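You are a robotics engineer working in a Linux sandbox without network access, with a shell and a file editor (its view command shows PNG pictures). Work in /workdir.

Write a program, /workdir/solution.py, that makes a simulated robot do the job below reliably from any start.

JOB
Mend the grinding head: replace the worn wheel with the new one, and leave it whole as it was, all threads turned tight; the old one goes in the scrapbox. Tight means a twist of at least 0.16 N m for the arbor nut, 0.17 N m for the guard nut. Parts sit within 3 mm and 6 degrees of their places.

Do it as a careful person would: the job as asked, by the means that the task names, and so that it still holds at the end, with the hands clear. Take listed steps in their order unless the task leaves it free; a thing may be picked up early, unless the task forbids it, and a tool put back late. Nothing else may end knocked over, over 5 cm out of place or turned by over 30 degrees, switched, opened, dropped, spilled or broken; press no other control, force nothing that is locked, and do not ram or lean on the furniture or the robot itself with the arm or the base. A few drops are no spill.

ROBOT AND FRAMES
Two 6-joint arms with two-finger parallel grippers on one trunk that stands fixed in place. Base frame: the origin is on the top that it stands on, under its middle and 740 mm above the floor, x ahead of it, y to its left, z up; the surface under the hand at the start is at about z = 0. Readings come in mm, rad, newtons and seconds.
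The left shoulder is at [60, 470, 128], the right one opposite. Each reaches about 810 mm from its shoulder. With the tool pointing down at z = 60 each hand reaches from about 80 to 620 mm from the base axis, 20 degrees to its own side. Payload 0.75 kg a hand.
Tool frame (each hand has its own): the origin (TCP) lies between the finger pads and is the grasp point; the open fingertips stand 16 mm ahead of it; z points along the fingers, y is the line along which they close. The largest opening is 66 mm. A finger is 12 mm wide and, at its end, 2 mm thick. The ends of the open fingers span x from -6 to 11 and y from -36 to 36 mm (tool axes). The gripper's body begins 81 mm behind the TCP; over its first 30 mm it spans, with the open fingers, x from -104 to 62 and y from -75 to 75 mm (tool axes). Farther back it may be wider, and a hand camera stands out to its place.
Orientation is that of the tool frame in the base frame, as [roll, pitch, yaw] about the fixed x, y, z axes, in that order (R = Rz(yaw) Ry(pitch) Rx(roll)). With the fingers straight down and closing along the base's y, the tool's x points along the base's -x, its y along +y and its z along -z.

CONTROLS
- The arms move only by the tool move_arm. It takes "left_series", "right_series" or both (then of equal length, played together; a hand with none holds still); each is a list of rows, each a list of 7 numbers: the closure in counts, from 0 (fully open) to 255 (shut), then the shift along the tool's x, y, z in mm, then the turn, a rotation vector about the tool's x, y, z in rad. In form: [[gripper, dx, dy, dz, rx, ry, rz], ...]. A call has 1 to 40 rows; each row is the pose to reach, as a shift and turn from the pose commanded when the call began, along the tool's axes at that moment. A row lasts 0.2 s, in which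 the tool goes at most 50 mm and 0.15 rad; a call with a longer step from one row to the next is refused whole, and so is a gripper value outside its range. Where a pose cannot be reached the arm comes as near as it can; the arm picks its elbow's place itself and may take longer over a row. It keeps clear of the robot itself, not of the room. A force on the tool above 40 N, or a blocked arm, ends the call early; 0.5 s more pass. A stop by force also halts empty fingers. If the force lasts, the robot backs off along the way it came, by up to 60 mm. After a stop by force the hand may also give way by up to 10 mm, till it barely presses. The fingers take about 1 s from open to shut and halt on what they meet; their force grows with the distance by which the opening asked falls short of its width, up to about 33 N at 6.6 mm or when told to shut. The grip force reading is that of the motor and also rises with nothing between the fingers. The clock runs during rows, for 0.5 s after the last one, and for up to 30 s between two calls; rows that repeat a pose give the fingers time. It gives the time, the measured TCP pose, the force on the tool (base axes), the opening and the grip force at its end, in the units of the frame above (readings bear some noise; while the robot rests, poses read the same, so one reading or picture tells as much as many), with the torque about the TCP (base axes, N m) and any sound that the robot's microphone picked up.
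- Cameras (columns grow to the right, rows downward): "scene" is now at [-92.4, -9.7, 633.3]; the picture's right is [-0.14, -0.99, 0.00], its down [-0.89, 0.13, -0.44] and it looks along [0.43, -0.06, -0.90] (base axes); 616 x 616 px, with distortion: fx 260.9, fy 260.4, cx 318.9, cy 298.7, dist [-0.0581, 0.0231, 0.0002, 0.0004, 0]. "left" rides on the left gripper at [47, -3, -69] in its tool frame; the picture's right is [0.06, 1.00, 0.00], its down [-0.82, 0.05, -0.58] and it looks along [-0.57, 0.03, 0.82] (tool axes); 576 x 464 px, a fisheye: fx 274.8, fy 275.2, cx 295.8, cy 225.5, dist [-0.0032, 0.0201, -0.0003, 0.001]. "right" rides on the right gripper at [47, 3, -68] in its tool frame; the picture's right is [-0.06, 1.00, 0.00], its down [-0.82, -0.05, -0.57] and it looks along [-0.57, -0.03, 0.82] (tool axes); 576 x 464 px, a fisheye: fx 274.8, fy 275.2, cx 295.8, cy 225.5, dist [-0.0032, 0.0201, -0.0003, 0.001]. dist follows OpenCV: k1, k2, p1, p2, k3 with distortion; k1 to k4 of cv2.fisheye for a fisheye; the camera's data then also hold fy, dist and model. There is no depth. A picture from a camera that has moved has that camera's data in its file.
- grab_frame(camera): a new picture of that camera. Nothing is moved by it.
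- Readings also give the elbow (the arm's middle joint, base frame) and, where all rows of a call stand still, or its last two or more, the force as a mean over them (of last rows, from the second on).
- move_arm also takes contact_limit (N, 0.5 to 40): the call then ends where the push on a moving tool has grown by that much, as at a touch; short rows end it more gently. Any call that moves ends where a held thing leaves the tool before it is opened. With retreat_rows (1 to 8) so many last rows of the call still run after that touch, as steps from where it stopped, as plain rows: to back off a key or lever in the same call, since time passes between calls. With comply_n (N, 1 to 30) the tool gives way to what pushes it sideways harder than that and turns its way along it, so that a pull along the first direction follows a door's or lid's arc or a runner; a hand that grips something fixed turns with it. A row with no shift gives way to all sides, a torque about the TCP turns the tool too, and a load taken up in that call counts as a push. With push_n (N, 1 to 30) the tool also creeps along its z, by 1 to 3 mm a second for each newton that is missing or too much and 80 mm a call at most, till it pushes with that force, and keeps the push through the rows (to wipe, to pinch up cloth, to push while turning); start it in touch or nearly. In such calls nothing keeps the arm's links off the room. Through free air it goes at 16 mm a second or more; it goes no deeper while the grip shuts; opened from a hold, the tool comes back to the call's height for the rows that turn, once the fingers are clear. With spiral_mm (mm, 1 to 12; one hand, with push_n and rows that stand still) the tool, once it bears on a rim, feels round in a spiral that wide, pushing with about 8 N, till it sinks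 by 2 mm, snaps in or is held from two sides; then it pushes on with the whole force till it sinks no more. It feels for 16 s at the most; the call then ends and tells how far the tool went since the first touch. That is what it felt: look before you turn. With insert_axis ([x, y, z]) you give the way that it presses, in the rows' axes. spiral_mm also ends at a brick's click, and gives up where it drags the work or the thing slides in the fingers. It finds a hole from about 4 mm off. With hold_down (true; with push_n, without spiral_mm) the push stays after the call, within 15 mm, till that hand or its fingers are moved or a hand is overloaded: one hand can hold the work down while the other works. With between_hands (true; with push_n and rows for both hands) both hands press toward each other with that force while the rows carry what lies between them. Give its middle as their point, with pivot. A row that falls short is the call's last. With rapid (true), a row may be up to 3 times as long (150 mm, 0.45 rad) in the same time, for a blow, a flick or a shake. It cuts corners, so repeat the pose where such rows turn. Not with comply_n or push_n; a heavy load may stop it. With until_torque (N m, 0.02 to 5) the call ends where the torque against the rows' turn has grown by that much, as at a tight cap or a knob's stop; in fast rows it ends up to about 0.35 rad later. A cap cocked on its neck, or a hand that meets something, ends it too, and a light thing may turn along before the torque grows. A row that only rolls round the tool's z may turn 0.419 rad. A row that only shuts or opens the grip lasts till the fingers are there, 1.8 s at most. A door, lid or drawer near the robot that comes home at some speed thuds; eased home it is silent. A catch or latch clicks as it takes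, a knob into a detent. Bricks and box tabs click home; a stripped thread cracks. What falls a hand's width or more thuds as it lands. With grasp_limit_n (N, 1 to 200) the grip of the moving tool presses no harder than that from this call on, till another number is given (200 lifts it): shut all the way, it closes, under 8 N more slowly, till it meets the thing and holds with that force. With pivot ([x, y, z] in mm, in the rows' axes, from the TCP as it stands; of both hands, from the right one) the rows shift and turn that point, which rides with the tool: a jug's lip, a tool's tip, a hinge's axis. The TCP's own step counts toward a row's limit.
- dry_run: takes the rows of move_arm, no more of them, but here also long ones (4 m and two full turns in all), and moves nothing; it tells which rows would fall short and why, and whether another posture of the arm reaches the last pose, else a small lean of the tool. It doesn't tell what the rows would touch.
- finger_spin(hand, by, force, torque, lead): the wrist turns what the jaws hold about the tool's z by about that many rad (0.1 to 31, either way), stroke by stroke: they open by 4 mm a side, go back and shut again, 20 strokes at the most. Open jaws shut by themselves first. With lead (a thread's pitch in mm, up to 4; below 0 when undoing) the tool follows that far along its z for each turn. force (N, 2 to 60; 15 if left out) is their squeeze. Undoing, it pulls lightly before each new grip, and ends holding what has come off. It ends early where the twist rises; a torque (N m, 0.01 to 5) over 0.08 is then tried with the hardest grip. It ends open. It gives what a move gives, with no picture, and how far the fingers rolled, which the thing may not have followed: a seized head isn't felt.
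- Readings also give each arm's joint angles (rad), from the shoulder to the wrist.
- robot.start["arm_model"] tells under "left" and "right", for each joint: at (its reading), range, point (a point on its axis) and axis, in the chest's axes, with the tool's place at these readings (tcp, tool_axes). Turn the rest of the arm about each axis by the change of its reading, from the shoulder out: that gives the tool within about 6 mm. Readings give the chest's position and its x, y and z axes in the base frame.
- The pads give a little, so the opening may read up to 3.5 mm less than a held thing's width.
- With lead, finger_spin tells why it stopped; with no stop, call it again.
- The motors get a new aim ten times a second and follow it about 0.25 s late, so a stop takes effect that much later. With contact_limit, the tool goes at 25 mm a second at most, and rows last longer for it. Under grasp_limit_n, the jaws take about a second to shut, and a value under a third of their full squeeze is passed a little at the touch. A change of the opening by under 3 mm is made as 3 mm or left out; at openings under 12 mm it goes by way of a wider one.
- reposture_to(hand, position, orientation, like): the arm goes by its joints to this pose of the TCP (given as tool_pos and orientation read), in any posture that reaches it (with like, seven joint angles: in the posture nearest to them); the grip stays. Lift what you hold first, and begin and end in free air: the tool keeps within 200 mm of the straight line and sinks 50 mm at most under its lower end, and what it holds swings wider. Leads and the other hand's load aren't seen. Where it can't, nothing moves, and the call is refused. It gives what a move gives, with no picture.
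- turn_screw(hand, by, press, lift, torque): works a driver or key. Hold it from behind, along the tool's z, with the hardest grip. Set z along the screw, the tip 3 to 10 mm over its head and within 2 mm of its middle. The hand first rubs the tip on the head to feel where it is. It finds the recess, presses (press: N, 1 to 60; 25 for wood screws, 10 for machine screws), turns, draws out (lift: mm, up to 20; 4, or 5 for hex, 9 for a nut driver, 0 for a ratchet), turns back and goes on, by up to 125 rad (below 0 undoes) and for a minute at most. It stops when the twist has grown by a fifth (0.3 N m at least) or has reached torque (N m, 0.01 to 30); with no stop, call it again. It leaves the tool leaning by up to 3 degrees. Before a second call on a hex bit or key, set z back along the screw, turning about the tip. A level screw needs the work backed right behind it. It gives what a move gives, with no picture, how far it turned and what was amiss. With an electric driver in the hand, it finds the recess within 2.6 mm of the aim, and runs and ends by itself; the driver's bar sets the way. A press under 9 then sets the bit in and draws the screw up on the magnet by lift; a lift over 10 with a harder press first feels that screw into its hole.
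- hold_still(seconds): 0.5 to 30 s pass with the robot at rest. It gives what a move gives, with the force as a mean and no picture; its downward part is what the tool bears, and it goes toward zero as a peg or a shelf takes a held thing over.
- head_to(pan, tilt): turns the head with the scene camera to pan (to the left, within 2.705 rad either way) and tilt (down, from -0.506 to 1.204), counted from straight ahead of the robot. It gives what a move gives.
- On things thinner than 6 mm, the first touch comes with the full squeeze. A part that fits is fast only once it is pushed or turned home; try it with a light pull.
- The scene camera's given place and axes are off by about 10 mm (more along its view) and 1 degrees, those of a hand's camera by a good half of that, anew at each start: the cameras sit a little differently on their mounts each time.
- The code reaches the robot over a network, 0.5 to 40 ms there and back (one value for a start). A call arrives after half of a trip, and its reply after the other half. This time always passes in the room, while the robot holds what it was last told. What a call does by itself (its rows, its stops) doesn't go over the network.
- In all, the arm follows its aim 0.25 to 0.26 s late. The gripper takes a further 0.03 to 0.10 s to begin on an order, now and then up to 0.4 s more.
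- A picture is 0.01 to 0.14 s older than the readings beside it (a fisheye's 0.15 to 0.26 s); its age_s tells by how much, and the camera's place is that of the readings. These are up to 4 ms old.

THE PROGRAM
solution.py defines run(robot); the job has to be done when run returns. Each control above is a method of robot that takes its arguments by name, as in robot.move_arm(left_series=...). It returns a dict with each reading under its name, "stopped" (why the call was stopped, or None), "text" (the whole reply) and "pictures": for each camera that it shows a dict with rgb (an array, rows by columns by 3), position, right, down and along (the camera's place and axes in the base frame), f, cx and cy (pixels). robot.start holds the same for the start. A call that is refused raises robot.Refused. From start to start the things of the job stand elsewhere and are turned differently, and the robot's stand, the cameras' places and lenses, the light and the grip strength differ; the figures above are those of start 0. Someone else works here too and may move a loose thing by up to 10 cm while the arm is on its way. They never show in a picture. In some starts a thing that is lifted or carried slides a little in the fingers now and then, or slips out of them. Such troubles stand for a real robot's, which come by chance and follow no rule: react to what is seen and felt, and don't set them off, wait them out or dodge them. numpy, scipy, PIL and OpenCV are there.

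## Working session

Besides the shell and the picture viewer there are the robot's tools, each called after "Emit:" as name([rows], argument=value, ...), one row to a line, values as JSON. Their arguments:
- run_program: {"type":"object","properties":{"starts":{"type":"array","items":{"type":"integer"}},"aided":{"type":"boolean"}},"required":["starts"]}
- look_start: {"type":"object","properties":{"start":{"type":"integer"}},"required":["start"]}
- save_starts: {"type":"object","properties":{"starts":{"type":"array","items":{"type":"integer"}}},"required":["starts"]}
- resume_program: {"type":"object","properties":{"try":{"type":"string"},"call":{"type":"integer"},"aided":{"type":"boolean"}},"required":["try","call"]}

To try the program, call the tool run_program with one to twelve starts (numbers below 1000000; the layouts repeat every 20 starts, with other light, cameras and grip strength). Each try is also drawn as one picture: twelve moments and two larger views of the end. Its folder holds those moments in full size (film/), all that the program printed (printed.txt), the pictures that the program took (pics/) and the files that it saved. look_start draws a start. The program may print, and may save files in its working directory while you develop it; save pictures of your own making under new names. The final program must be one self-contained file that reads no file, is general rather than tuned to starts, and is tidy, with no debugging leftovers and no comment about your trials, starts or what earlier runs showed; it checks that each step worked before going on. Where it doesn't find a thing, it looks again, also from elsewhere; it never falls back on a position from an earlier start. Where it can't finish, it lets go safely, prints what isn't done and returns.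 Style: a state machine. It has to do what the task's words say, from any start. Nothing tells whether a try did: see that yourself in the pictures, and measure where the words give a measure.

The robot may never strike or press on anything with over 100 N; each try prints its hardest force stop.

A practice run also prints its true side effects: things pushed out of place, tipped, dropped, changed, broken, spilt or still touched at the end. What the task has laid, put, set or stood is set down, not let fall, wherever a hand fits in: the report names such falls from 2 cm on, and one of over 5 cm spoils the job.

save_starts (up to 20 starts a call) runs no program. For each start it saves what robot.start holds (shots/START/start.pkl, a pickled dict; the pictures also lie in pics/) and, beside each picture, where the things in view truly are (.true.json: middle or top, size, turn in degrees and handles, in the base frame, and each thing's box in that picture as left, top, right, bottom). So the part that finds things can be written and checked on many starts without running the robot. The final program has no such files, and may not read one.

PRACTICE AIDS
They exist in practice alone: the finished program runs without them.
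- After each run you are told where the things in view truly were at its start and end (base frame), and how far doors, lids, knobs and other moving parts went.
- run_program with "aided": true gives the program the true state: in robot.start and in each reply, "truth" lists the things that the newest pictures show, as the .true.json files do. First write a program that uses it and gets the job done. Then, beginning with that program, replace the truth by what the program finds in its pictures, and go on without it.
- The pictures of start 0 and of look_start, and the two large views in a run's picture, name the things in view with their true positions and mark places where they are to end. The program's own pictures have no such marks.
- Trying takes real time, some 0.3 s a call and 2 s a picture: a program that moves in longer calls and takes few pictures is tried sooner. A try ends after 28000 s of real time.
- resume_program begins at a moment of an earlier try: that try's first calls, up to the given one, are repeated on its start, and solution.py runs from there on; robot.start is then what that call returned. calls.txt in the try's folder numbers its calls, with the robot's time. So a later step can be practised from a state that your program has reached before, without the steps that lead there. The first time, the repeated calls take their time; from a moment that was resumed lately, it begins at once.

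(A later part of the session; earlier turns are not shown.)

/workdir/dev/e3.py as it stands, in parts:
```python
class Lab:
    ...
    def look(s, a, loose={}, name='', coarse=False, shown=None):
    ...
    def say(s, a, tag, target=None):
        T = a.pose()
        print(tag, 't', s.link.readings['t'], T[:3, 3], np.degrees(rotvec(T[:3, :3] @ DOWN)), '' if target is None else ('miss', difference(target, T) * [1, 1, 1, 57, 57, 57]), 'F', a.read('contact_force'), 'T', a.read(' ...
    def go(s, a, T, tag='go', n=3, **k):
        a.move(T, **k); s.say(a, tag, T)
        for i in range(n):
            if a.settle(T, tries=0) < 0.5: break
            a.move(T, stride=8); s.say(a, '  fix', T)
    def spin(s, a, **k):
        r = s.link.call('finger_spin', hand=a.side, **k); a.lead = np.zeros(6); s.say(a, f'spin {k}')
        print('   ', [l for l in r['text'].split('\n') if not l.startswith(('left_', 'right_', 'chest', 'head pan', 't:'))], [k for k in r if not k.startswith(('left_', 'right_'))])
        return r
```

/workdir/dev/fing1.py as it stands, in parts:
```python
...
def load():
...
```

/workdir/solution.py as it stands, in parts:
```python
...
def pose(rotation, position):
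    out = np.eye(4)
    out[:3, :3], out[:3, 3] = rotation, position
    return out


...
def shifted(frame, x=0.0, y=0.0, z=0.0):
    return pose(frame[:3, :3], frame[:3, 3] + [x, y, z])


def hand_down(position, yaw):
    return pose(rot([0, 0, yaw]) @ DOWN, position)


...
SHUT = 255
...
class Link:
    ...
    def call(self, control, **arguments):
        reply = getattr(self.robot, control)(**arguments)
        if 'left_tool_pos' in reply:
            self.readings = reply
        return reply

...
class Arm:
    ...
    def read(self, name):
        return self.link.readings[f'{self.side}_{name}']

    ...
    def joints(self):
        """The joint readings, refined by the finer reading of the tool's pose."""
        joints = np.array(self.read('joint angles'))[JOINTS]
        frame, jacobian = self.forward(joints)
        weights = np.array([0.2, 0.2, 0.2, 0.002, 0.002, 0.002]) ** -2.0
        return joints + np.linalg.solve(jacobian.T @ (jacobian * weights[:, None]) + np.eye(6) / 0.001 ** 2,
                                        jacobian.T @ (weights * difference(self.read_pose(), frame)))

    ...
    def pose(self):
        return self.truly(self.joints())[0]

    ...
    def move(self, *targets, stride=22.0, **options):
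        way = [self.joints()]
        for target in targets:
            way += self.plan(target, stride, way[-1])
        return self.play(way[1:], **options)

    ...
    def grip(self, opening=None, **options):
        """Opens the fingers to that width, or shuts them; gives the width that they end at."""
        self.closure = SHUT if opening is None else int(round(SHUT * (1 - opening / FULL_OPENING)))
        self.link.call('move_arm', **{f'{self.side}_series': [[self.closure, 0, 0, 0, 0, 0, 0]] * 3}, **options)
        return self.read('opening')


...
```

```bash
cd /workdir && cat dev/dbg.py dev/e3.py dev/x1.py; cat runs/004_start0/printed.txt | cut -c1-420 | head -80
```

```text
import pickle, time
np.set_printoptions(precision=2, suppress=True, linewidth=200)
COUNT = [0]
def overlay(view, fit, name, s=2):
    im = cv2.resize(np.clip(view.image, 0, 255).astype(np.uint8)[..., ::-1], None, fx=s, fy=s, interpolation=cv2.INTER_CUBIC)
    if fit is not None and hasattr(fit, 'marks'):
        for p, o, w in zip(*fit.marks):
            cv2.circle(im, tuple(int(v) for v in (p + 0.5) * s * 16 - 8), 16, (0, 255, 0) if abs(o) < 1.3 and w > 0.3 else (255, 255, 0) if w > 0.3 else (255, 0, 255), -1, cv2.LINE_AA, 4)
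    COUNT[0] += 1
    cv2.imwrite(f'v{COUNT[0]:03d}_{name}.jpg', im, [cv2.IMWRITE_JPEG_QUALITY, 90])
    return COUNT[0]
class Lab:
    def __init__(s, robot):
        s.link = Link(robot); s.robot = robot
        c = [t['centre'] for t in robot.start['truth'] if t['name'] == 'wheel guard'][0]
        s.base = at(-c[0], -c[1], 0)
        s.arms = {h: Arm(s.link, h, s.base) for h in ('left', 'right')}
        s.head = Part('head', HEAD, at(0, 0, 0)); s.guard = Part('guard', GUARD, at(0, 0, 105))
        s.nl = Part('nl', GUARD_NUT, at(0, 74, 110)); s.nr = Part('nr', GUARD_NUT, at(0, -74, 110))
        s.an = Part('an', ARBOR_NUT, at(0, 0, 75)); s.fl = Part('fl', FLANGE, at(0, 0, 64)); s.ww = Part('ww', WORN_WHEEL, at(0, 0, 45))
        s.parts = [s.head, s.guard, s.nl, s.nr, s.an, s.fl, s.ww]
        for h, a in s.arms.items():
            v = View(robot.start['pictures'][h]); given = inv(a.read_pose()) @ v.read_pose
            a.mount, q = fit_mount(v, given, a.read('opening')); print(h, 'mount', untwist(inv(given) @ a.mount) * [1, 1, 1, 57, 57, 57], q)
    def look(s, a, loose={}, name='', coarse=False, shown=None):
        reply = s.link.call('grab_frame', camera=a.side); v = View(reply['pictures'][a.side]); v.hide_fingers(a.mount, a.read('opening'))
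        sp = a.camera_spread(); v.camera = a.pose() @ a.mount
        poses = {p: (inv(a.mount) @ p.pose if p.holder is a else p.pose) for p in s.parts if p.holder in (None, a)}
        shown = list(poses) if shown is None else shown
        if coarse:
            fit = max((Fit(v, poses, shown, loose, sp, (20, 14, 9, 5, 3), a.load, np.r_[0, 0, 0, i, j, 0]) for i in (-.07, 0, .07) for j in (-.07, 0, .07)), key=lambda f: f.share(*shown))
        else: fit = Fit(v, poses, shown, loose, sp, (8, 5, 3, 3), a.load)
        a.learn(fit); n = overlay(v, fit, name)
        for p in loose: p.pose = a.mount @ fit.poses[p] if p.holder else fit.poses[p]
        print(' look', n, name, a.side, 'shift', fit.shift * [1, 1, 1, 57, 57, 57], {p.name: f'{fit.found[p]}/{fit.expected[p]}' for p in shown if fit.expected[p]}, {p.name: untwist(p.pose @ (pose(DOWN, [0, 0, 0]) if p.holder else np.eye(4))) * [1, 1, 1, 57, 57, 57] for p in loose})
        pickle.dump(dict(pic=dict(reply['pictures'][a.side]), camera=fit.camera, mount=a.mount, opening=a.read('opening'), poses={p.name: (fit.camera @ fit.poses[p] if p.holder else fit.poses[p]) for p in poses}), open(f'v{n:03d}_{name}.pkl', 'wb'))
        return fit
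    def say(s, a, tag, target=None):
        T = a.pose()
        print(tag, 't', s.link.readings['t'], T[:3, 3], np.degrees(rotvec(T[:3, :3] @ DOWN)), '' if target is None else ('miss', difference(target, T) * [1, 1, 1, 57, 57, 57]), 'F', a.read('contact_force'), 'T', a.read('torque'), 'open', a.read('opening'), a.read('gripper_force'), 'lead', np.round(a.lead * 1000), s.link.readings['stopped'])
    def go(s, a, T, tag='go', n=3, **k):
        a.move(T, **k); s.say(a, tag, T)
        for i in range(n):
            if a.settle(T, tries=0) < 0.5: break
            a.move(T, stride=8); s.say(a, '  fix', T)
    def spin(s, a, **k):
        r = s.link.call('finger_spin', hand=a.side, **k); a.lead = np.zeros(6); s.say(a, f'spin {k}')
        print('   ', [l for l in r['text'].split('\n') if not l.startswith(('left_', 'right_', 'chest', 'head pan', 't:'))], [k for k in r if not k.startswith(('left_', 'right_'))])
        return r
def run(robot):
    s = Lab(robot); L, R = s.arms['left'], s.arms['right']
    R.move(hand_down([0, -300, 260], 0))
    s.go(L, hand_down([-10, 40, 190], 0), n=0); s.look(L, name='first', coarse=True)
    s.go(L, hand_down([0, 74, 165], -0.8)); s.look(L, name='second')
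    s.go(L, hand_down([0, 74, 150], -0.8)); s.look(L, name='third')
    L.grip(40)
    s.go(L, hand_down([0, 74, 129], -0.8), stride=5); s.look(L, name='down')
    s.go(L, hand_down([0, 74, 129], -0.8), stride=5)
    L.grip(); s.say(L, 'shut'); s.look(L, name='shut')
    for i in range(6):
        s.spin(L, by=-6.28, force=20, lead=-1.5)
        s.look(L, {s.nl: [1, 1, 5, .01, .01, .01]}, name='spun')
        if L.read('gripper_force') > 3: break
    L.closure = SHUT
    s.go(L, shifted(L.pose(), z=25), stride=5, n=0); s.look(L, name='up')
left mount [-3.18 -0.28 -6.87 -0.57  0.33 -0.89] 0.98125
right mount [10.43  0.15  1.55  0.09  0.23  0.01] 0.9057971014492754
go t 4.9 [-11.06  40.25 186.81] [0.38 0.58 0.23] ('miss', array([ 1.06, -0.25,  3.19, -0.38, -0.58, -0.23])) F [-0.6, -0.3, 1.0] T [0.08, 0.06, 0.01] open 65.9 0.1 lead [ 2. 10.  6. -2. -4.  1.] None
 look 1 first left shift [-0.64 -1.4   1.81 -3.91 -0.43  3.74] {'head': '51/88', 'guard': '110/113', 'nl': '37/42', 'nr': '43/47'} {}
go t 8.6 [ -0.05  73.51 162.37] [  0.07   0.14 -45.85] ('miss', array([ 0.05,  0.49,  2.63, -0.11, -0.1 ,  0.01])) F [2.2, -3.7, 0.8] T [0.05, 0.02, 0.02] open 65.9 0.1 lead [ -2. -16.   6.   2.   1.  -4.] None
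  fix t 9.5 [  1.18  73.01 165.1 ] [ -0.04  -0.19 -45.9 ] ('miss', array([-1.18,  0.99, -0.1 ,  0.1 ,  0.15,  0.06])) F [0.6, -0.5, -1.8] T [-0.1, -0.05, 0.02] open 65.9 0.0 lead [ -2. -16.  -5.  -1.   4.  -3.] None
  fix t 10.4 [ -0.62  75.19 165.25] [  0.01  -0.1  -45.94] ('miss', array([ 0.62, -1.19, -0.25,  0.03,  0.09,  0.1 ])) F [1.5, -3.3, 0.5] T [0.02, 0.0, -0.01] open 65.9 0.2 lead [  2. -11.   3.   2.   4.   4.] None
  fix t 11.3 [ -0.65  74.97 165.87] [ -0.12  -0.09 -45.68] ('miss', array([ 0.65, -0.97, -0.87,  0.14,  0.03, -0.16])) F [-1.9, 2.8, -0.7] T [0.04, -0.02, -0.04] open 65.9 0.0 lead [-1. 16. -9.  2.  4.  2.] None
 look 2 second left shift [-0.78 -1.18  0.38  0.07  0.21  0.19] {'head': '72/99', 'guard': '53/60', 'nl': '43/43', 'ww': '13/14'} {}
go t 12.3 [ -0.37  73.31 148.95] [ -0.05   0.01 -45.93] ('miss', array([ 0.37,  0.69,  1.05,  0.04, -0.03,  0.1 ])) F [-0.1, -0.7, 1.5] T [0.11, 0.06, -0.01] open 65.9 0.0 lead [-2. 14.  8.  2. -1. -3.] None
  fix t 13.3 [  0.28  74.6  149.97] [  0.16   0.26 -45.72] ('miss', array([-0.28, -0.6 ,  0.03, -0.24, -0.17, -0.12])) F [-2.0, 2.0, -2.3] T [-0.07, -0.04, 0.0] open 65.9 0.0 lead [-1. -7. -0. -2. -2.  2.] None
  fix t 14.2 [  0.51  74.45 150.04] [  0.16   0.14 -45.81] ('miss', array([-0.51, -0.45, -0.04, -0.19, -0.07, -0.03])) F [2.1, -3.0, 0.1] T [0.08, 0.03, 0.02] open 65.9 0.1 lead [  2. -16.   9.  -2.  -4.  -2.] None
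  fix t 15.1 [  0.37  73.87 148.93] [  0.    -0.12 -45.9 ] ('miss', array([-0.37,  0.13,  1.07,  0.05,  0.11,  0.06])) F [2.3, -3.6, 0.3] T [0.1, 0.05, -0.03] open 65.9 0.1 lead [  2. -16.   6.   2.   1.   4.] None
 look 3 third left shift [-0.09  0.    0.17  0.02  0.05 -0.01] {'head': '79/96', 'guard': '47/59', 'nl': '43/43', 'ww': '12/14'} {}
go t 18.2 [  0.59  73.09 128.91] [ -0.19  -0.29 -45.64] ('miss', array([-0.59,  0.91,  0.09,  0.28,  0.19, -0.19])) F [1.0, -0.2, 1.4] T [0.06, 0.02, -0.02] open 40.0 0.1 lead [-2. 16.  8.  2.  2. -2.] None
  fix t 19.1 [  0.63  73.11 128.61] [ -0.15  -0.24 -45.64] ('miss', array([-0.63,  0.89,  0.39,  0.23,  0.16, -0.2 ])) F [-0.5, 0.9, 0.3] T [-0.14, -0.04, -0.01] open 40.0 0.1 lead [-2. 15.  2.  2.  4. -4.] None
  fix t 20.0 [ -0.01  75.5  128.68] [  0.15   0.42 -46.02] ('miss', array([ 0.01, -1.5 ,  0.32, -0.3 , -0.32,  0.18])) F [-1.7, 1.9, -1.3] T [-0.08, -0.12, 0.06] open 40.0 0.1 lead [ 1.  7. -2.  0. -3.  3.] None
  fix t 20.9 [ -0.01  74.66 128.88] [  0.07   0.25 -46.03] ('miss', array([ 0.01, -0.66,  0.12, -0.16, -0.2 ,  0.2 ])) F [-0.7, 0.1, -0.6] T [0.04, 0.06, 0.0] open 40.0 0.0 lead [ 2. -3.  0. -2. -4.  4.] None
 look 4 down left shift [-0.09 -0.1   0.13 -0.01 -0.01 -0.03] {'head': '88/100', 'guard': '20/20', 'nl': '45/49', 'ww': '9/10'} {}
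go t 21.9 [  0.19  74.55 129.15] [  0.07   0.15 -45.55] ('miss', array([-0.19, -0.55, -0.15, -0.12, -0.11, -0.29])) F [-0.1, 0.0, -0.6] T [0.04, 0.1, -0.04] open 40.0 0.0 lead [  2. -13.   6.  -2.  -4.   1.] None
  fix t 22.9 [  0.47  72.29 128.25] [ -0.28  -0.51 -45.79] ('miss', array([-0.47,  1.71,  0.75,  0.44,  0.35, -0.05])) F [3.0, -3.2, 0.6] T [0.08, 0.1, 0.03] open 40.0 0.1 lead [  1. -16.   6.  -1.   4.  -4.] None
  fix t 23.8 [  0.67  71.93 131.76] [ -0.12  -0.4  -45.83] ('miss', array([-0.67,  2.07, -2.76,  0.26,  0.31, -0.  ])) F [0.2, 0.9, -1.8] T [-0.1, -0.03, 0.04] open 40.0 0.2 lead [ -2. -15.   0.   2.   1.  -4.] None
  fix t 24.7 [  0.1   73.38 129.09] [ -0.1   -0.19 -45.83] ('miss', array([-0.1 ,  0.62, -0.09,  0.16,  0.13, -0.01])) F [2.6, -2.7, 0.8] T [0.07, 0.04, -0.02] open 40.0 0.0 lead [ -2. -12.   9.   2.  -1.  -4.] None
shut t 26.2 [  0.28  73.55 129.08] [ -0.08  -0.19 -45.8 ]  F [2.5, -3.8, 0.2] T [0.14, -0.03, 0.02] open 22.4 33.1 lead [ -2. -12.   9.   2.  -1.  -4.] None
 look 5 shut left shift [ 0.1  -0.04  0.01  0.03 -0.01 -0.01] {'head': '100/112', 'guard': '26/27', 'nl': '23/23', 'ww': '14/14'} {}
spin {'by': -6.28, 'force': 20, 'lead': -1.5} t 70.2 [ -0.2   74.34 127.4 ] [ -0.58  -0.54 -47.53]  F [1.3, -1.5, 3.7] T [0.12, 0.0, -0.01] open 35.4 0.0 lead [0. 0. 0. 0. 0. 0.] None
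    ['fingers rolled: -6.283', 'strokes: 5'] ['stopped', 'text', 't', 'chest position', 'chest axes', 'head pan, tilt', 'fingers rolled', 'strokes', 'truth', 'pictures']
 look 6 spun left shift [ 0.01 -0.06 -0.01  0.05 -0.01 -0.01] {'head': '92/100', 'guard': '17/17', 'nl': '49/49', 'ww': '10/11'} {'nl': array([ -0.26,  74.41, 111.76,  -0.06,  -0.02,   0.  ])}
spin {'by': -6.28, 'force': 20, 'lead': -1.5} t 105.9 [  0.68  73.05 130.24] [ -0.27  -0.81 -49.49]  F [0.2, 0.2, 0.5] T [0.07, 0.07, 0.02] open 35.5 0.0 lead [0. 0. 0. 0. 0. 0.] None
    ['fingers rolled: -6.283', 'strokes: 4'] ['stopped', 'text', 't', 'chest position', 'chest axes', 'head pan, tilt', 'fingers rolled', 'strokes', 'truth', 'pictures']
 look 7 spun left shift [ 0.06  0.21  0.04 -0.03 -0.01  0.  ] {'head': '85/98', 'guard': '19/19', 'nl': '47/48', 'ww': '10/11'} {'nl': array([ -0.18,  74.4 , 112.37,  -0.07,  -0.  ,  -0.  ])}
spin {'by': -6.28, 'force': 20, 'lead': -1.5} t 142.9 [ -0.14  74.04 127.38] [ -0.27  -1.02 -51.68]  F [1.9, -1.9, 1.1] T [0.04, 0.06, -0.02] open 35.5 0.0 lead [0. 0. 0. 0. 0. 0.] None
    ['fingers rolled: -6.283', 'strokes: 4'] ['stopped', 'text', 't', 'chest position', 'chest axes', 'head pan, tilt', 'fingers rolled', 'strokes', 'truth', 'pictures']
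 look 8 spun left shift [ 0.01 -0.16  0.14  0.02  0.    0.03] {'head': '84/94', 'guard': '14/19', 'nl': '46/48', 'ww': '6/6'} {'nl': array([ -0.29,  74.4 , 113.6 ,  -0.11,   0.01,  -0.  ])}
spin {'by': -6.28, 'force': 20, 'lead': -1.5} t 179.4 [  0.09  73.72 127.65] [ -0.06  -1.23 -54.02]  F [1.1, -1.5, 0.5] T [0.05, 0.09, 0.01] open 35.5 0.1 lead [0. 0. 0. 0. 0. 0.] None
    ['fingers rolled: -6.283', 'strokes: 4'] ['stopped', 'text', 't', 'chest position', 'chest axes', 'head pan, tilt', 'fingers rolled', 'strokes', 'truth', 'pictures']
 look 9 spun left shift [-0.05 -0.02  0.04  0.   -0.01  0.01] {'head': '79/108', 'guard': '15/20', 'nl': '45/47'} {'nl': array([ -0.35,  74.36, 114.46,  -0.15,   0.03,  -0.  ])}
spin {'by': -6.28, 'force': 20, 'lead': -1.5} t 217.6 [ -0.66  74.01 128.57] [  0.08  -1.22 -55.66]  F [0.8, -2.5, 0.3] T [0.04, 0.08, -0.02] open 35.5 0.1 lead [0. 0. 0. 0. 0. 0.] None
    ['fingers rolled: -6.283', 'strokes: 4'] ['stopped', 'text', 't', 'chest position', 'chest axes', 'head pan, tilt', 'fingers rolled', 'strokes', 'truth', 'pictures']
 look 10 spun left shift [-0.06 -0.02  0.01 -0.03  0.03  0.03] {'head': '82/113', 'guard': '28/32', 'nl': '46/47'} {'nl': array([ -0.42,  74.35, 115.53,  -0.18,   0.06,  -0.  ])}
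spin {'by': -6.28, 'force': 20, 'lead': -1.5} t 255.3 [ -0.06  73.49 130.96] [  0.26  -1.44 -57.91]  F [0.8, -2.7, 1.1] T [0.06, 0.09, -0.02] open 35.5 0.1 lead [0. 0. 0. 0. 0. 0.] None
    ['fingers rolled: -6.283', 'strokes: 4'] ['stopped', 'text', 't', 'chest position', 'chest axes', 'head pan, tilt', 'fingers rolled', 'strokes', 'truth', 'pictures']
 look 11 spun left shift [-0.05 -0.06 -0.04  0.02  0.04  0.02] {'head': '88/118', 'guard': '36/38', 'nl': '44/45'} {'nl': array([ -0.44,  74.28, 116.44,  -0.24,   0.13,  -0.  ])}
go t 257.1 [ -1.91  76.29 142.82] [  1.32   0.33 -58.29] ('miss', array([ 1.8 , -2.71, 13.14, -1.67, -1.  ,  0.37])) F [-0.8, -0.2, -23.7] T [-0.18, -0.01, 0.02] open 22.2 33.1 lead [ -0. -16.  -9.   2.   4.   2.] None
 look 12 up left shift [-0.1  -0.03 -0.02 -0.03  0.07 -0.  ] {'head': '87/112', 'guard': '17/18', 'nl': '23/24', 'ww': '6/7'} {}
```

```bash
cd /workdir && ls runs/004_start0 | head -50; cat runs/004_start0/calls.txt | cut -c1-150 | tail -15; python3 dev/mont.py view/m.png runs/004_start0/v002_second.jpg runs/004_start0/v005_shut.jpg runs/004_start0/v011_spun.jpg runs/004_start0/v012_up.jpg -c 2 -s 0.55; cat dev/mont.py
```

```text
calls.txt
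film
film.png
pics
printed.txt
solution.py
v001_first.jpg
v001_first.pkl
v002_second.jpg
v002_second.pkl
v003_third.jpg
v003_third.pkl
v004_down.jpg
v004_down.pkl
v005_shut.jpg
v005_shut.pkl
v006_spun.jpg
v006_spun.pkl
v007_spun.jpg
v007_spun.pkl
v008_spun.jpg
v008_spun.pkl
v009_spun.jpg
v009_spun.pkl
v010_spun.jpg
v010_spun.pkl
v011_spun.jpg
v011_spun.pkl
v012_up.jpg
v012_up.pkl
25 26.2 s grab_frame
26 70.2 s finger_spin
27 70.2 s grab_frame
28 105.9 s finger_spin
29 105.9 s grab_frame
30 142.9 s finger_spin
31 142.9 s grab_frame
32 179.4 s finger_spin
33 179.4 s grab_frame
34 217.6 s finger_spin
35 217.6 s grab_frame
36 255.3 s finger_spin
37 255.3 s grab_frame
38 257.1 s move_arm
39 257.1 s grab_frame
import sys, cv2, numpy as np
def mont(files, out, cols=2, scale=1.6, rot=False, crop=None):
    ims=[]
    for f in files:
        im=cv2.imread(f)
        if crop: im=im[crop[1]:crop[3],crop[0]:crop[2]]
        if rot: im=cv2.rotate(im,cv2.ROTATE_180)
        im=cv2.resize(im,None,fx=scale,fy=scale,interpolation=cv2.INTER_CUBIC if scale>1 else cv2.INTER_AREA)
        cv2.putText(im,f.split('/')[-1][:-4],(5,18),0,0.55,(0,255,255),1,cv2.LINE_AA)
        ims.append(im)
    H=max(i.shape[0] for i in ims); W=max(i.shape[1] for i in ims)
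    ims=[np.pad(i,((0,H-i.shape[0]),(0,W-i.shape[1]),(0,0))) for i in ims]
    while len(ims)%cols: ims.append(np.zeros_like(ims[0]))
    cv2.imwrite(out,np.vstack([np.hstack(ims[i:i+cols]) for i in range(0,len(ims),cols)]))
if __name__=='__main__':
    import argparse
    a=argparse.ArgumentParser(); a.add_argument('out'); a.add_argument('files',nargs='+'); a.add_argument('-c',type=int,default=2); a.add_argument('-s',type=float,default=1.6); a.add_argument('-r',action='store_true'); a.add_argument('--crop',type=int,nargs=4)
    a=a.parse_args(); mont(a.files,a.out,a.c,a.s,a.r,a.crop)
```

View /workdir/view/m.png

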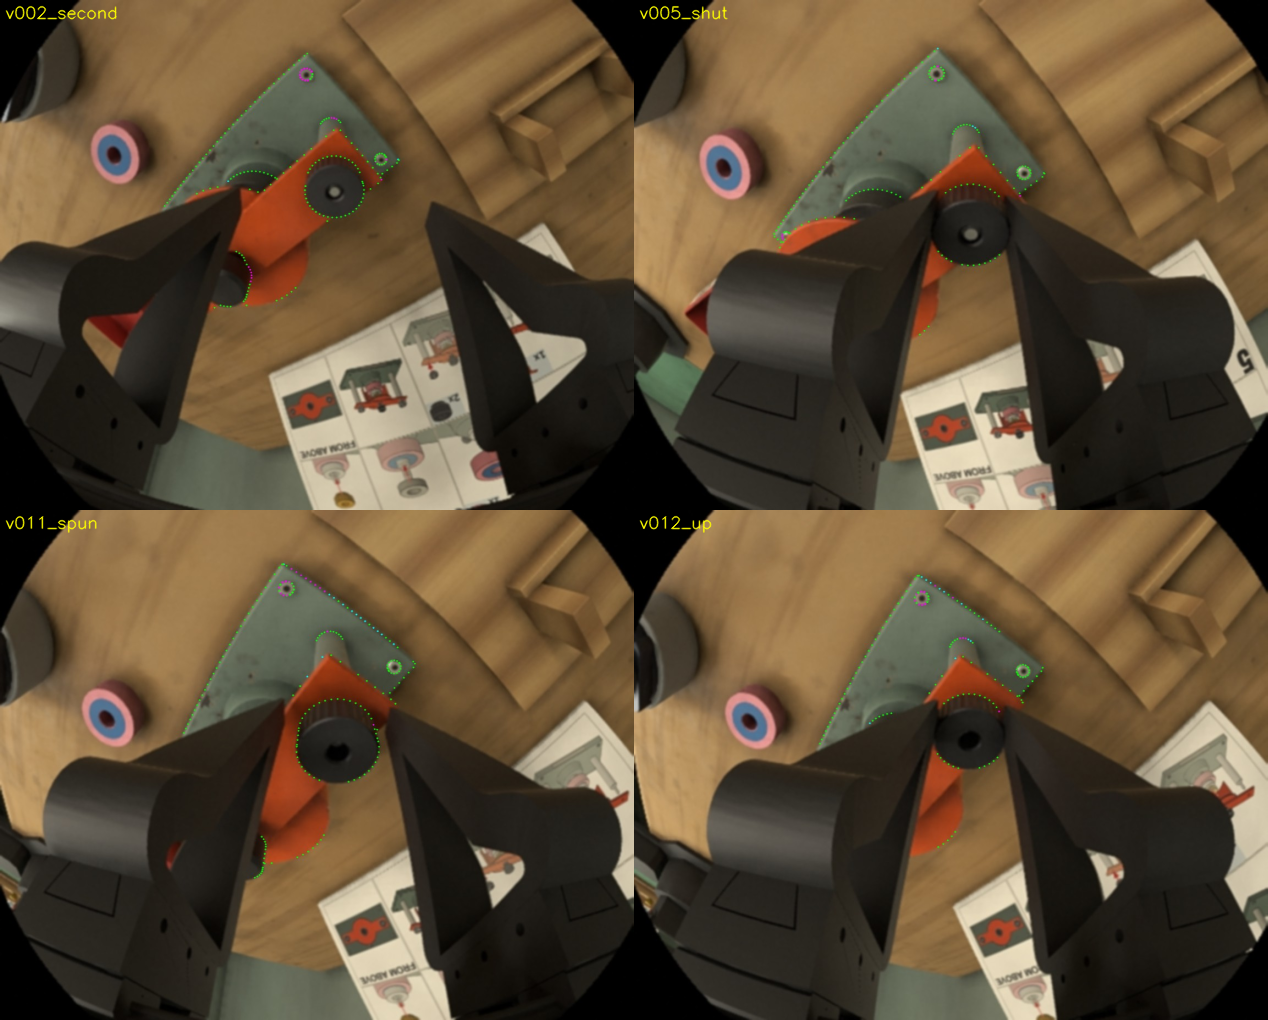

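View /workdir/start0/pics/000_scene.png

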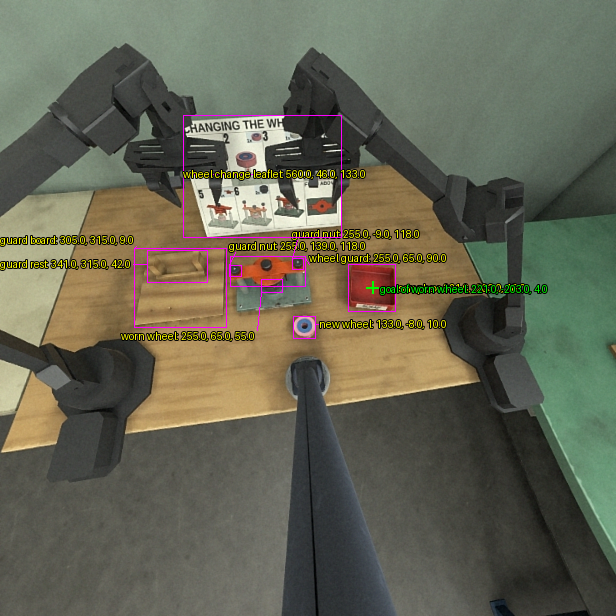

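```bash
cd /workdir && cat > dev/x2.py <<'EOF'
def roll(s, a, by, lead, **k):
    n = int(np.ceil(abs(by) / 0.41))
    rows = [[a.closure, 0, 0, lead * abs(by) / 6.283 * (i + 1) / n, 0, 0, by * (i + 1) / n] for i in range(n)]
    return s.link.call('move_arm', **{f'{a.side}_series': rows}, **k)
def run(robot):
    s = Lab(robot); L, R = s.arms['left'], s.arms['right']
    R.move(hand_down([0, -300, 260], 0))
    s.go(L, hand_down([-10, 40, 190], 0), n=0); s.look(L, name='first', coarse=True)
    s.go(L, hand_down([0, 74, 155], -0.8), n=1); s.look(L, name='second')
    L.grip(40)
    s.go(L, hand_down([0, 74, 129], -0.8), stride=5, n=2)
    for i in range(5):
        s.spin(L, by=-25, force=20, lead=-1.0)
        s.look(L, {s.nl: [1, 1, 5, .01, .01, .01]}, name='spun')
        if L.read('gripper_force') > 3: break
    L.closure = SHUT
    s.go(L, shifted(L.pose(), z=25), stride=5, n=0); s.look(L, name='up')
    s.go(L, hand_down([-20, 190, 160], -0.8), n=0); s.look(L, name='over')
    s.go(L, hand_down([-20, 190, 45], -0.8), n=0)
    s.go(L, hand_down([-20, 190, 27], -0.8), n=0, stride=4)
    L.grip(50); s.go(L, hand_down([-20, 190, 80], -0.8), n=0); s.parts.remove(s.nl); s.look(L, name='put')
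    s.go(L, hand_down([-20, 190, 170], -0.8), n=0)
    s.go(L, hand_down([10, 74, 150], 0), n=0); s.look(L, name='stud')
    s.go(L, hand_down([0, 250, 200], 0), n=0)
    s.go(R, hand_down([-10, -100, 190], 0), n=0); s.look(R, name='first', coarse=True)
    s.go(R, hand_down([0, -74, 155], 0.8), n=1); s.look(R, name='second')
    R.grip(40)
    s.go(R, hand_down([0, -74, 129], 0.8), stride=5, n=2)
    print(R.joints())
    roll(s, R, 2.7 - R.joints()[5], 0); s.say(R, 'wound'); print(R.joints())
    if abs(R.joints()[5]) < 2: roll(s, R, -(2.7 - R.joints()[5]), 0); s.say(R, 'wound'); print(R.joints())
    for i in range(14):
        R.grip(); s.say(R, 'shut')
        roll(s, R, -5.4, -1); s.say(R, 'rolled'); print(R.joints())
        R.grip(34); roll(s, R, 5.4, 0); s.say(R, 'back')
        if i % 2: s.look(R, {s.nr: [1, 1, 5, .01, .01, .01]}, name='rolled')
EOF
cat src/[a-d]_*.py dev/dbg.py dev/e3.py dev/x2.py > solution.py; python3 -c "
import pickle
s=pickle.load(open('shots/0/start.pkl','rb'))
print(s['arm_model']['left'])"
```

```text
{'at': [0.87354, 0.14242, 0.00017, 1.19764, 0.00157, 1.81375, 0.87319], 'range': [[-3.05433, 3.05433], [-1.81514, 1.22173], [0.0, 0.0], [0.03491, 3.10669], [-3.05433, 3.05433], [-1.8326, 2.19911], [-3.05433, 3.05433]], 'point': [[60.0, 470.0, -48.0], [60.0, 470.0, 0.0], [60.0, 470.0, 0.0], [125.2, 392.2, 288.5], [250.2, 242.9, 334.3], [312.8, 168.3, 357.2], [311.8, 169.2, 252.4]], 'axis': [[0.0, 0.0, -1.0], [0.7666, 0.6422, 0.0], [0.0, 0.0, 0.0], [0.7666, 0.6422, 0.0], [-0.6252, 0.7462, -0.2287], [0.7668, 0.6419, -0.0015], [0.0089, -0.0083, 0.9999]], 'slides': [False, False, False, False, False, False, False], 'tcp': [311.0, 170.0, 157.4], 'tool_axes': [[-1.0, -0.0003, 0.0081], [-0.0002, 1.0, 0.0083], [-0.0081, 0.0083, -0.9999]]}
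```

Emit:
run_program(starts=[0], aided=true)

```text
start 0: the program ran to its end; ended at 556 s after 106 calls; force stops 0; side effects: none; picture: runs/005_start0/film.png
truly, at the start (base frame, mm): wheel guard middle [255.0, 65.0, 90.0], turned -90.0 degrees; new wheel middle [133.0, -8.0, 10.0], turned 102.0 degrees; guard nut middle [255.0, 139.0, 118.0], turned -90.0 degrees; guard nut middle [255.0, -9.0, 118.0], turned -90.0 degrees; worn wheel middle [255.0, 65.0, 55.0], turned -90.0 degrees; scrapbox top [221.0, -203.0, 4.0], turned -104.0 degrees; guard rest middle [341.0, 315.0, 42.0], turned -90.0 degrees; guard board middle [305.0, 315.0, 9.0], turned -90.0 degrees; scrapbox middle [221.0, -203.0, 18.0], turned -104.0 degrees; wheel change leaflet middle [560.0, 46.0, 133.0], turned -91.0 degrees
truly, at the end (base frame, mm): wheel guard middle [255.0, 65.0, 90.0], turned -90.0 degrees; new wheel middle [133.0, -8.0, 10.0], turned 102.0 degrees; guard nut middle [255.0, 139.0, 124.0], turned 113.0 degrees; guard nut middle [255.0, -9.0, 124.0], turned -100.0 degrees; worn wheel middle [255.0, 65.0, 55.0], turned -90.0 degrees; scrapbox top [221.0, -203.0, 4.0], turned -104.0 degrees; guard rest middle [353.0, 326.0, 42.0], turned -90.0 degrees; guard board middle [317.0, 326.0, 9.0], turned -90.0 degrees; scrapbox middle [221.0, -203.0, 18.0], turned -104.0 degrees; wheel change leaflet middle [560.0, 46.0, 133.0], turned -91.0 degrees
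 -0.05 -0.   -0.   -0.02] {'head': '9/60', 'guard': '5/40', 'nr': '33/46'} {'nr': array([ -0.72, -74.91, 116.28,  -0.07,  -0.18,  -0.  ])}
shut t 519.5 [  0.07 -73.5  139.17] [ -0.16  -0.12 -89.2 ]  F [-1.4, -1.0, 0.0] T [-0.06, 0.04, -0.01] open 22.2 32.9 lead [-2. 16. -9.  2.  4. -4.] None
rolled t 522.8 [  0.87 -73.68 139.7 ] [  -0.2    -0.15 -140.78]  F [-1.1, 0.7, 1.0] T [-0.05, -0.02, 0.0] open 22.2 32.2 lead [-2. 16. -9.  2.  4. -4.] None
[ 1.16  0.52  1.11  0.03  1.5  -2.69]
back t 527.4 [  1.11 -74.15 139.85] [ -0.22  -0.13 -88.73]  F [-1.0, -1.9, -1.1] T [-0.01, 0.04, -0.01] open 34.2 0.1 lead [-2. 16. -9.  2.  4. -4.] None
shut t 528.9 [  0.25 -73.52 139.97] [ -0.21  -0.1  -89.33]  F [-2.4, -1.8, 0.1] T [0.03, 0.03, -0.01] open 22.6 33.0 lead [-2. 16. -9.  2.  4. -4.] None
rolled t 532.2 [  0.37 -74.05 140.29] [  -0.35   -0.31 -140.73]  F [0.1, 0.3, -0.1] T [-0.05, 0.04, -0.04] open 22.6 32.7 lead [-2. 16. -9.  2.  4. -4.] None
[ 1.16  0.52  1.11  0.03  1.5  -2.69]
back t 537.0 [  0.35 -74.05 141.19] [ -0.37  -0.08 -89.17]  F [0.3, -0.4, 0.0] T [-0.1, 0.04, -0.02] open 33.4 0.1 lead [-2. 16. -9.  2.  4. -4.] None
 look 19 rolled right shift [ 0.37 -0.09  0.06  0.1  -0.06 -0.07] {'head': '49/60', 'guard': '27/39', 'nr': '36/49'} {'nr': array([ -0.36, -74.96, 116.07,  -0.07,  -0.13,  -0.  ])}
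shut t 538.4 [  0.36 -73.03 141.  ] [ -0.17   0.17 -89.42]  F [0.2, 2.5, 3.3] T [-0.09, 0.05, 0.0] open 22.9 32.3 lead [-2. 16. -9.  2.  4. -4.] None
rolled t 541.7 [  1.13 -73.86 141.59] [  -0.51    0.13 -140.65]  F [-2.4, -0.7, -0.6] T [0.01, -0.02, -0.01] open 22.9 32.7 lead [-2. 16. -9.  2.  4. -4.] None
[ 1.16  0.52  1.1   0.03  1.5  -2.69]
back t 546.4 [  1.64 -73.74 141.09] [ -0.19   0.15 -89.08]  F [1.4, 3.0, 1.6] T [-0.08, 0.08, 0.03] open 33.9 0.1 lead [-2. 16. -9.  2.  4. -4.] None
shut t 547.7 [  0.02 -73.03 140.57] [ -0.17   0.15 -89.17]  F [0.1, 1.6, 1.7] T [-0.04, 0.04, -0.03] open 22.4 33.1 lead [-2. 16. -9.  2.  4. -4.] None
rolled t 551.0 [  1.12 -73.93 141.85] [  -0.46   -0.01 -140.73]  F [-0.6, -0.6, -0.7] T [-0.05, 0.04, -0.01] open 22.4 32.8 lead [-2. 16. -9.  2.  4. -4.] None
[ 1.16  0.52  1.1   0.03  1.51 -2.69]
back t 555.7 [  1.52 -73.65 142.33] [ -0.19   0.06 -88.53]  F [0.1, -0.7, -1.1] T [0.0, 0.01, 0.01] open 34.4 0.2 lead [-2. 16. -9.  2.  4. -4.] None
 look 20 rolled right shift [-0.02  0.03  0.01  0.01 -0.01  0.  ] {'head': '8/62', 'guard': '6/39', 'nr': '34/47'} {'nr': array([  0.08, -74.97, 115.65,  -0.09,  -0.09,  -0.  ])}
```

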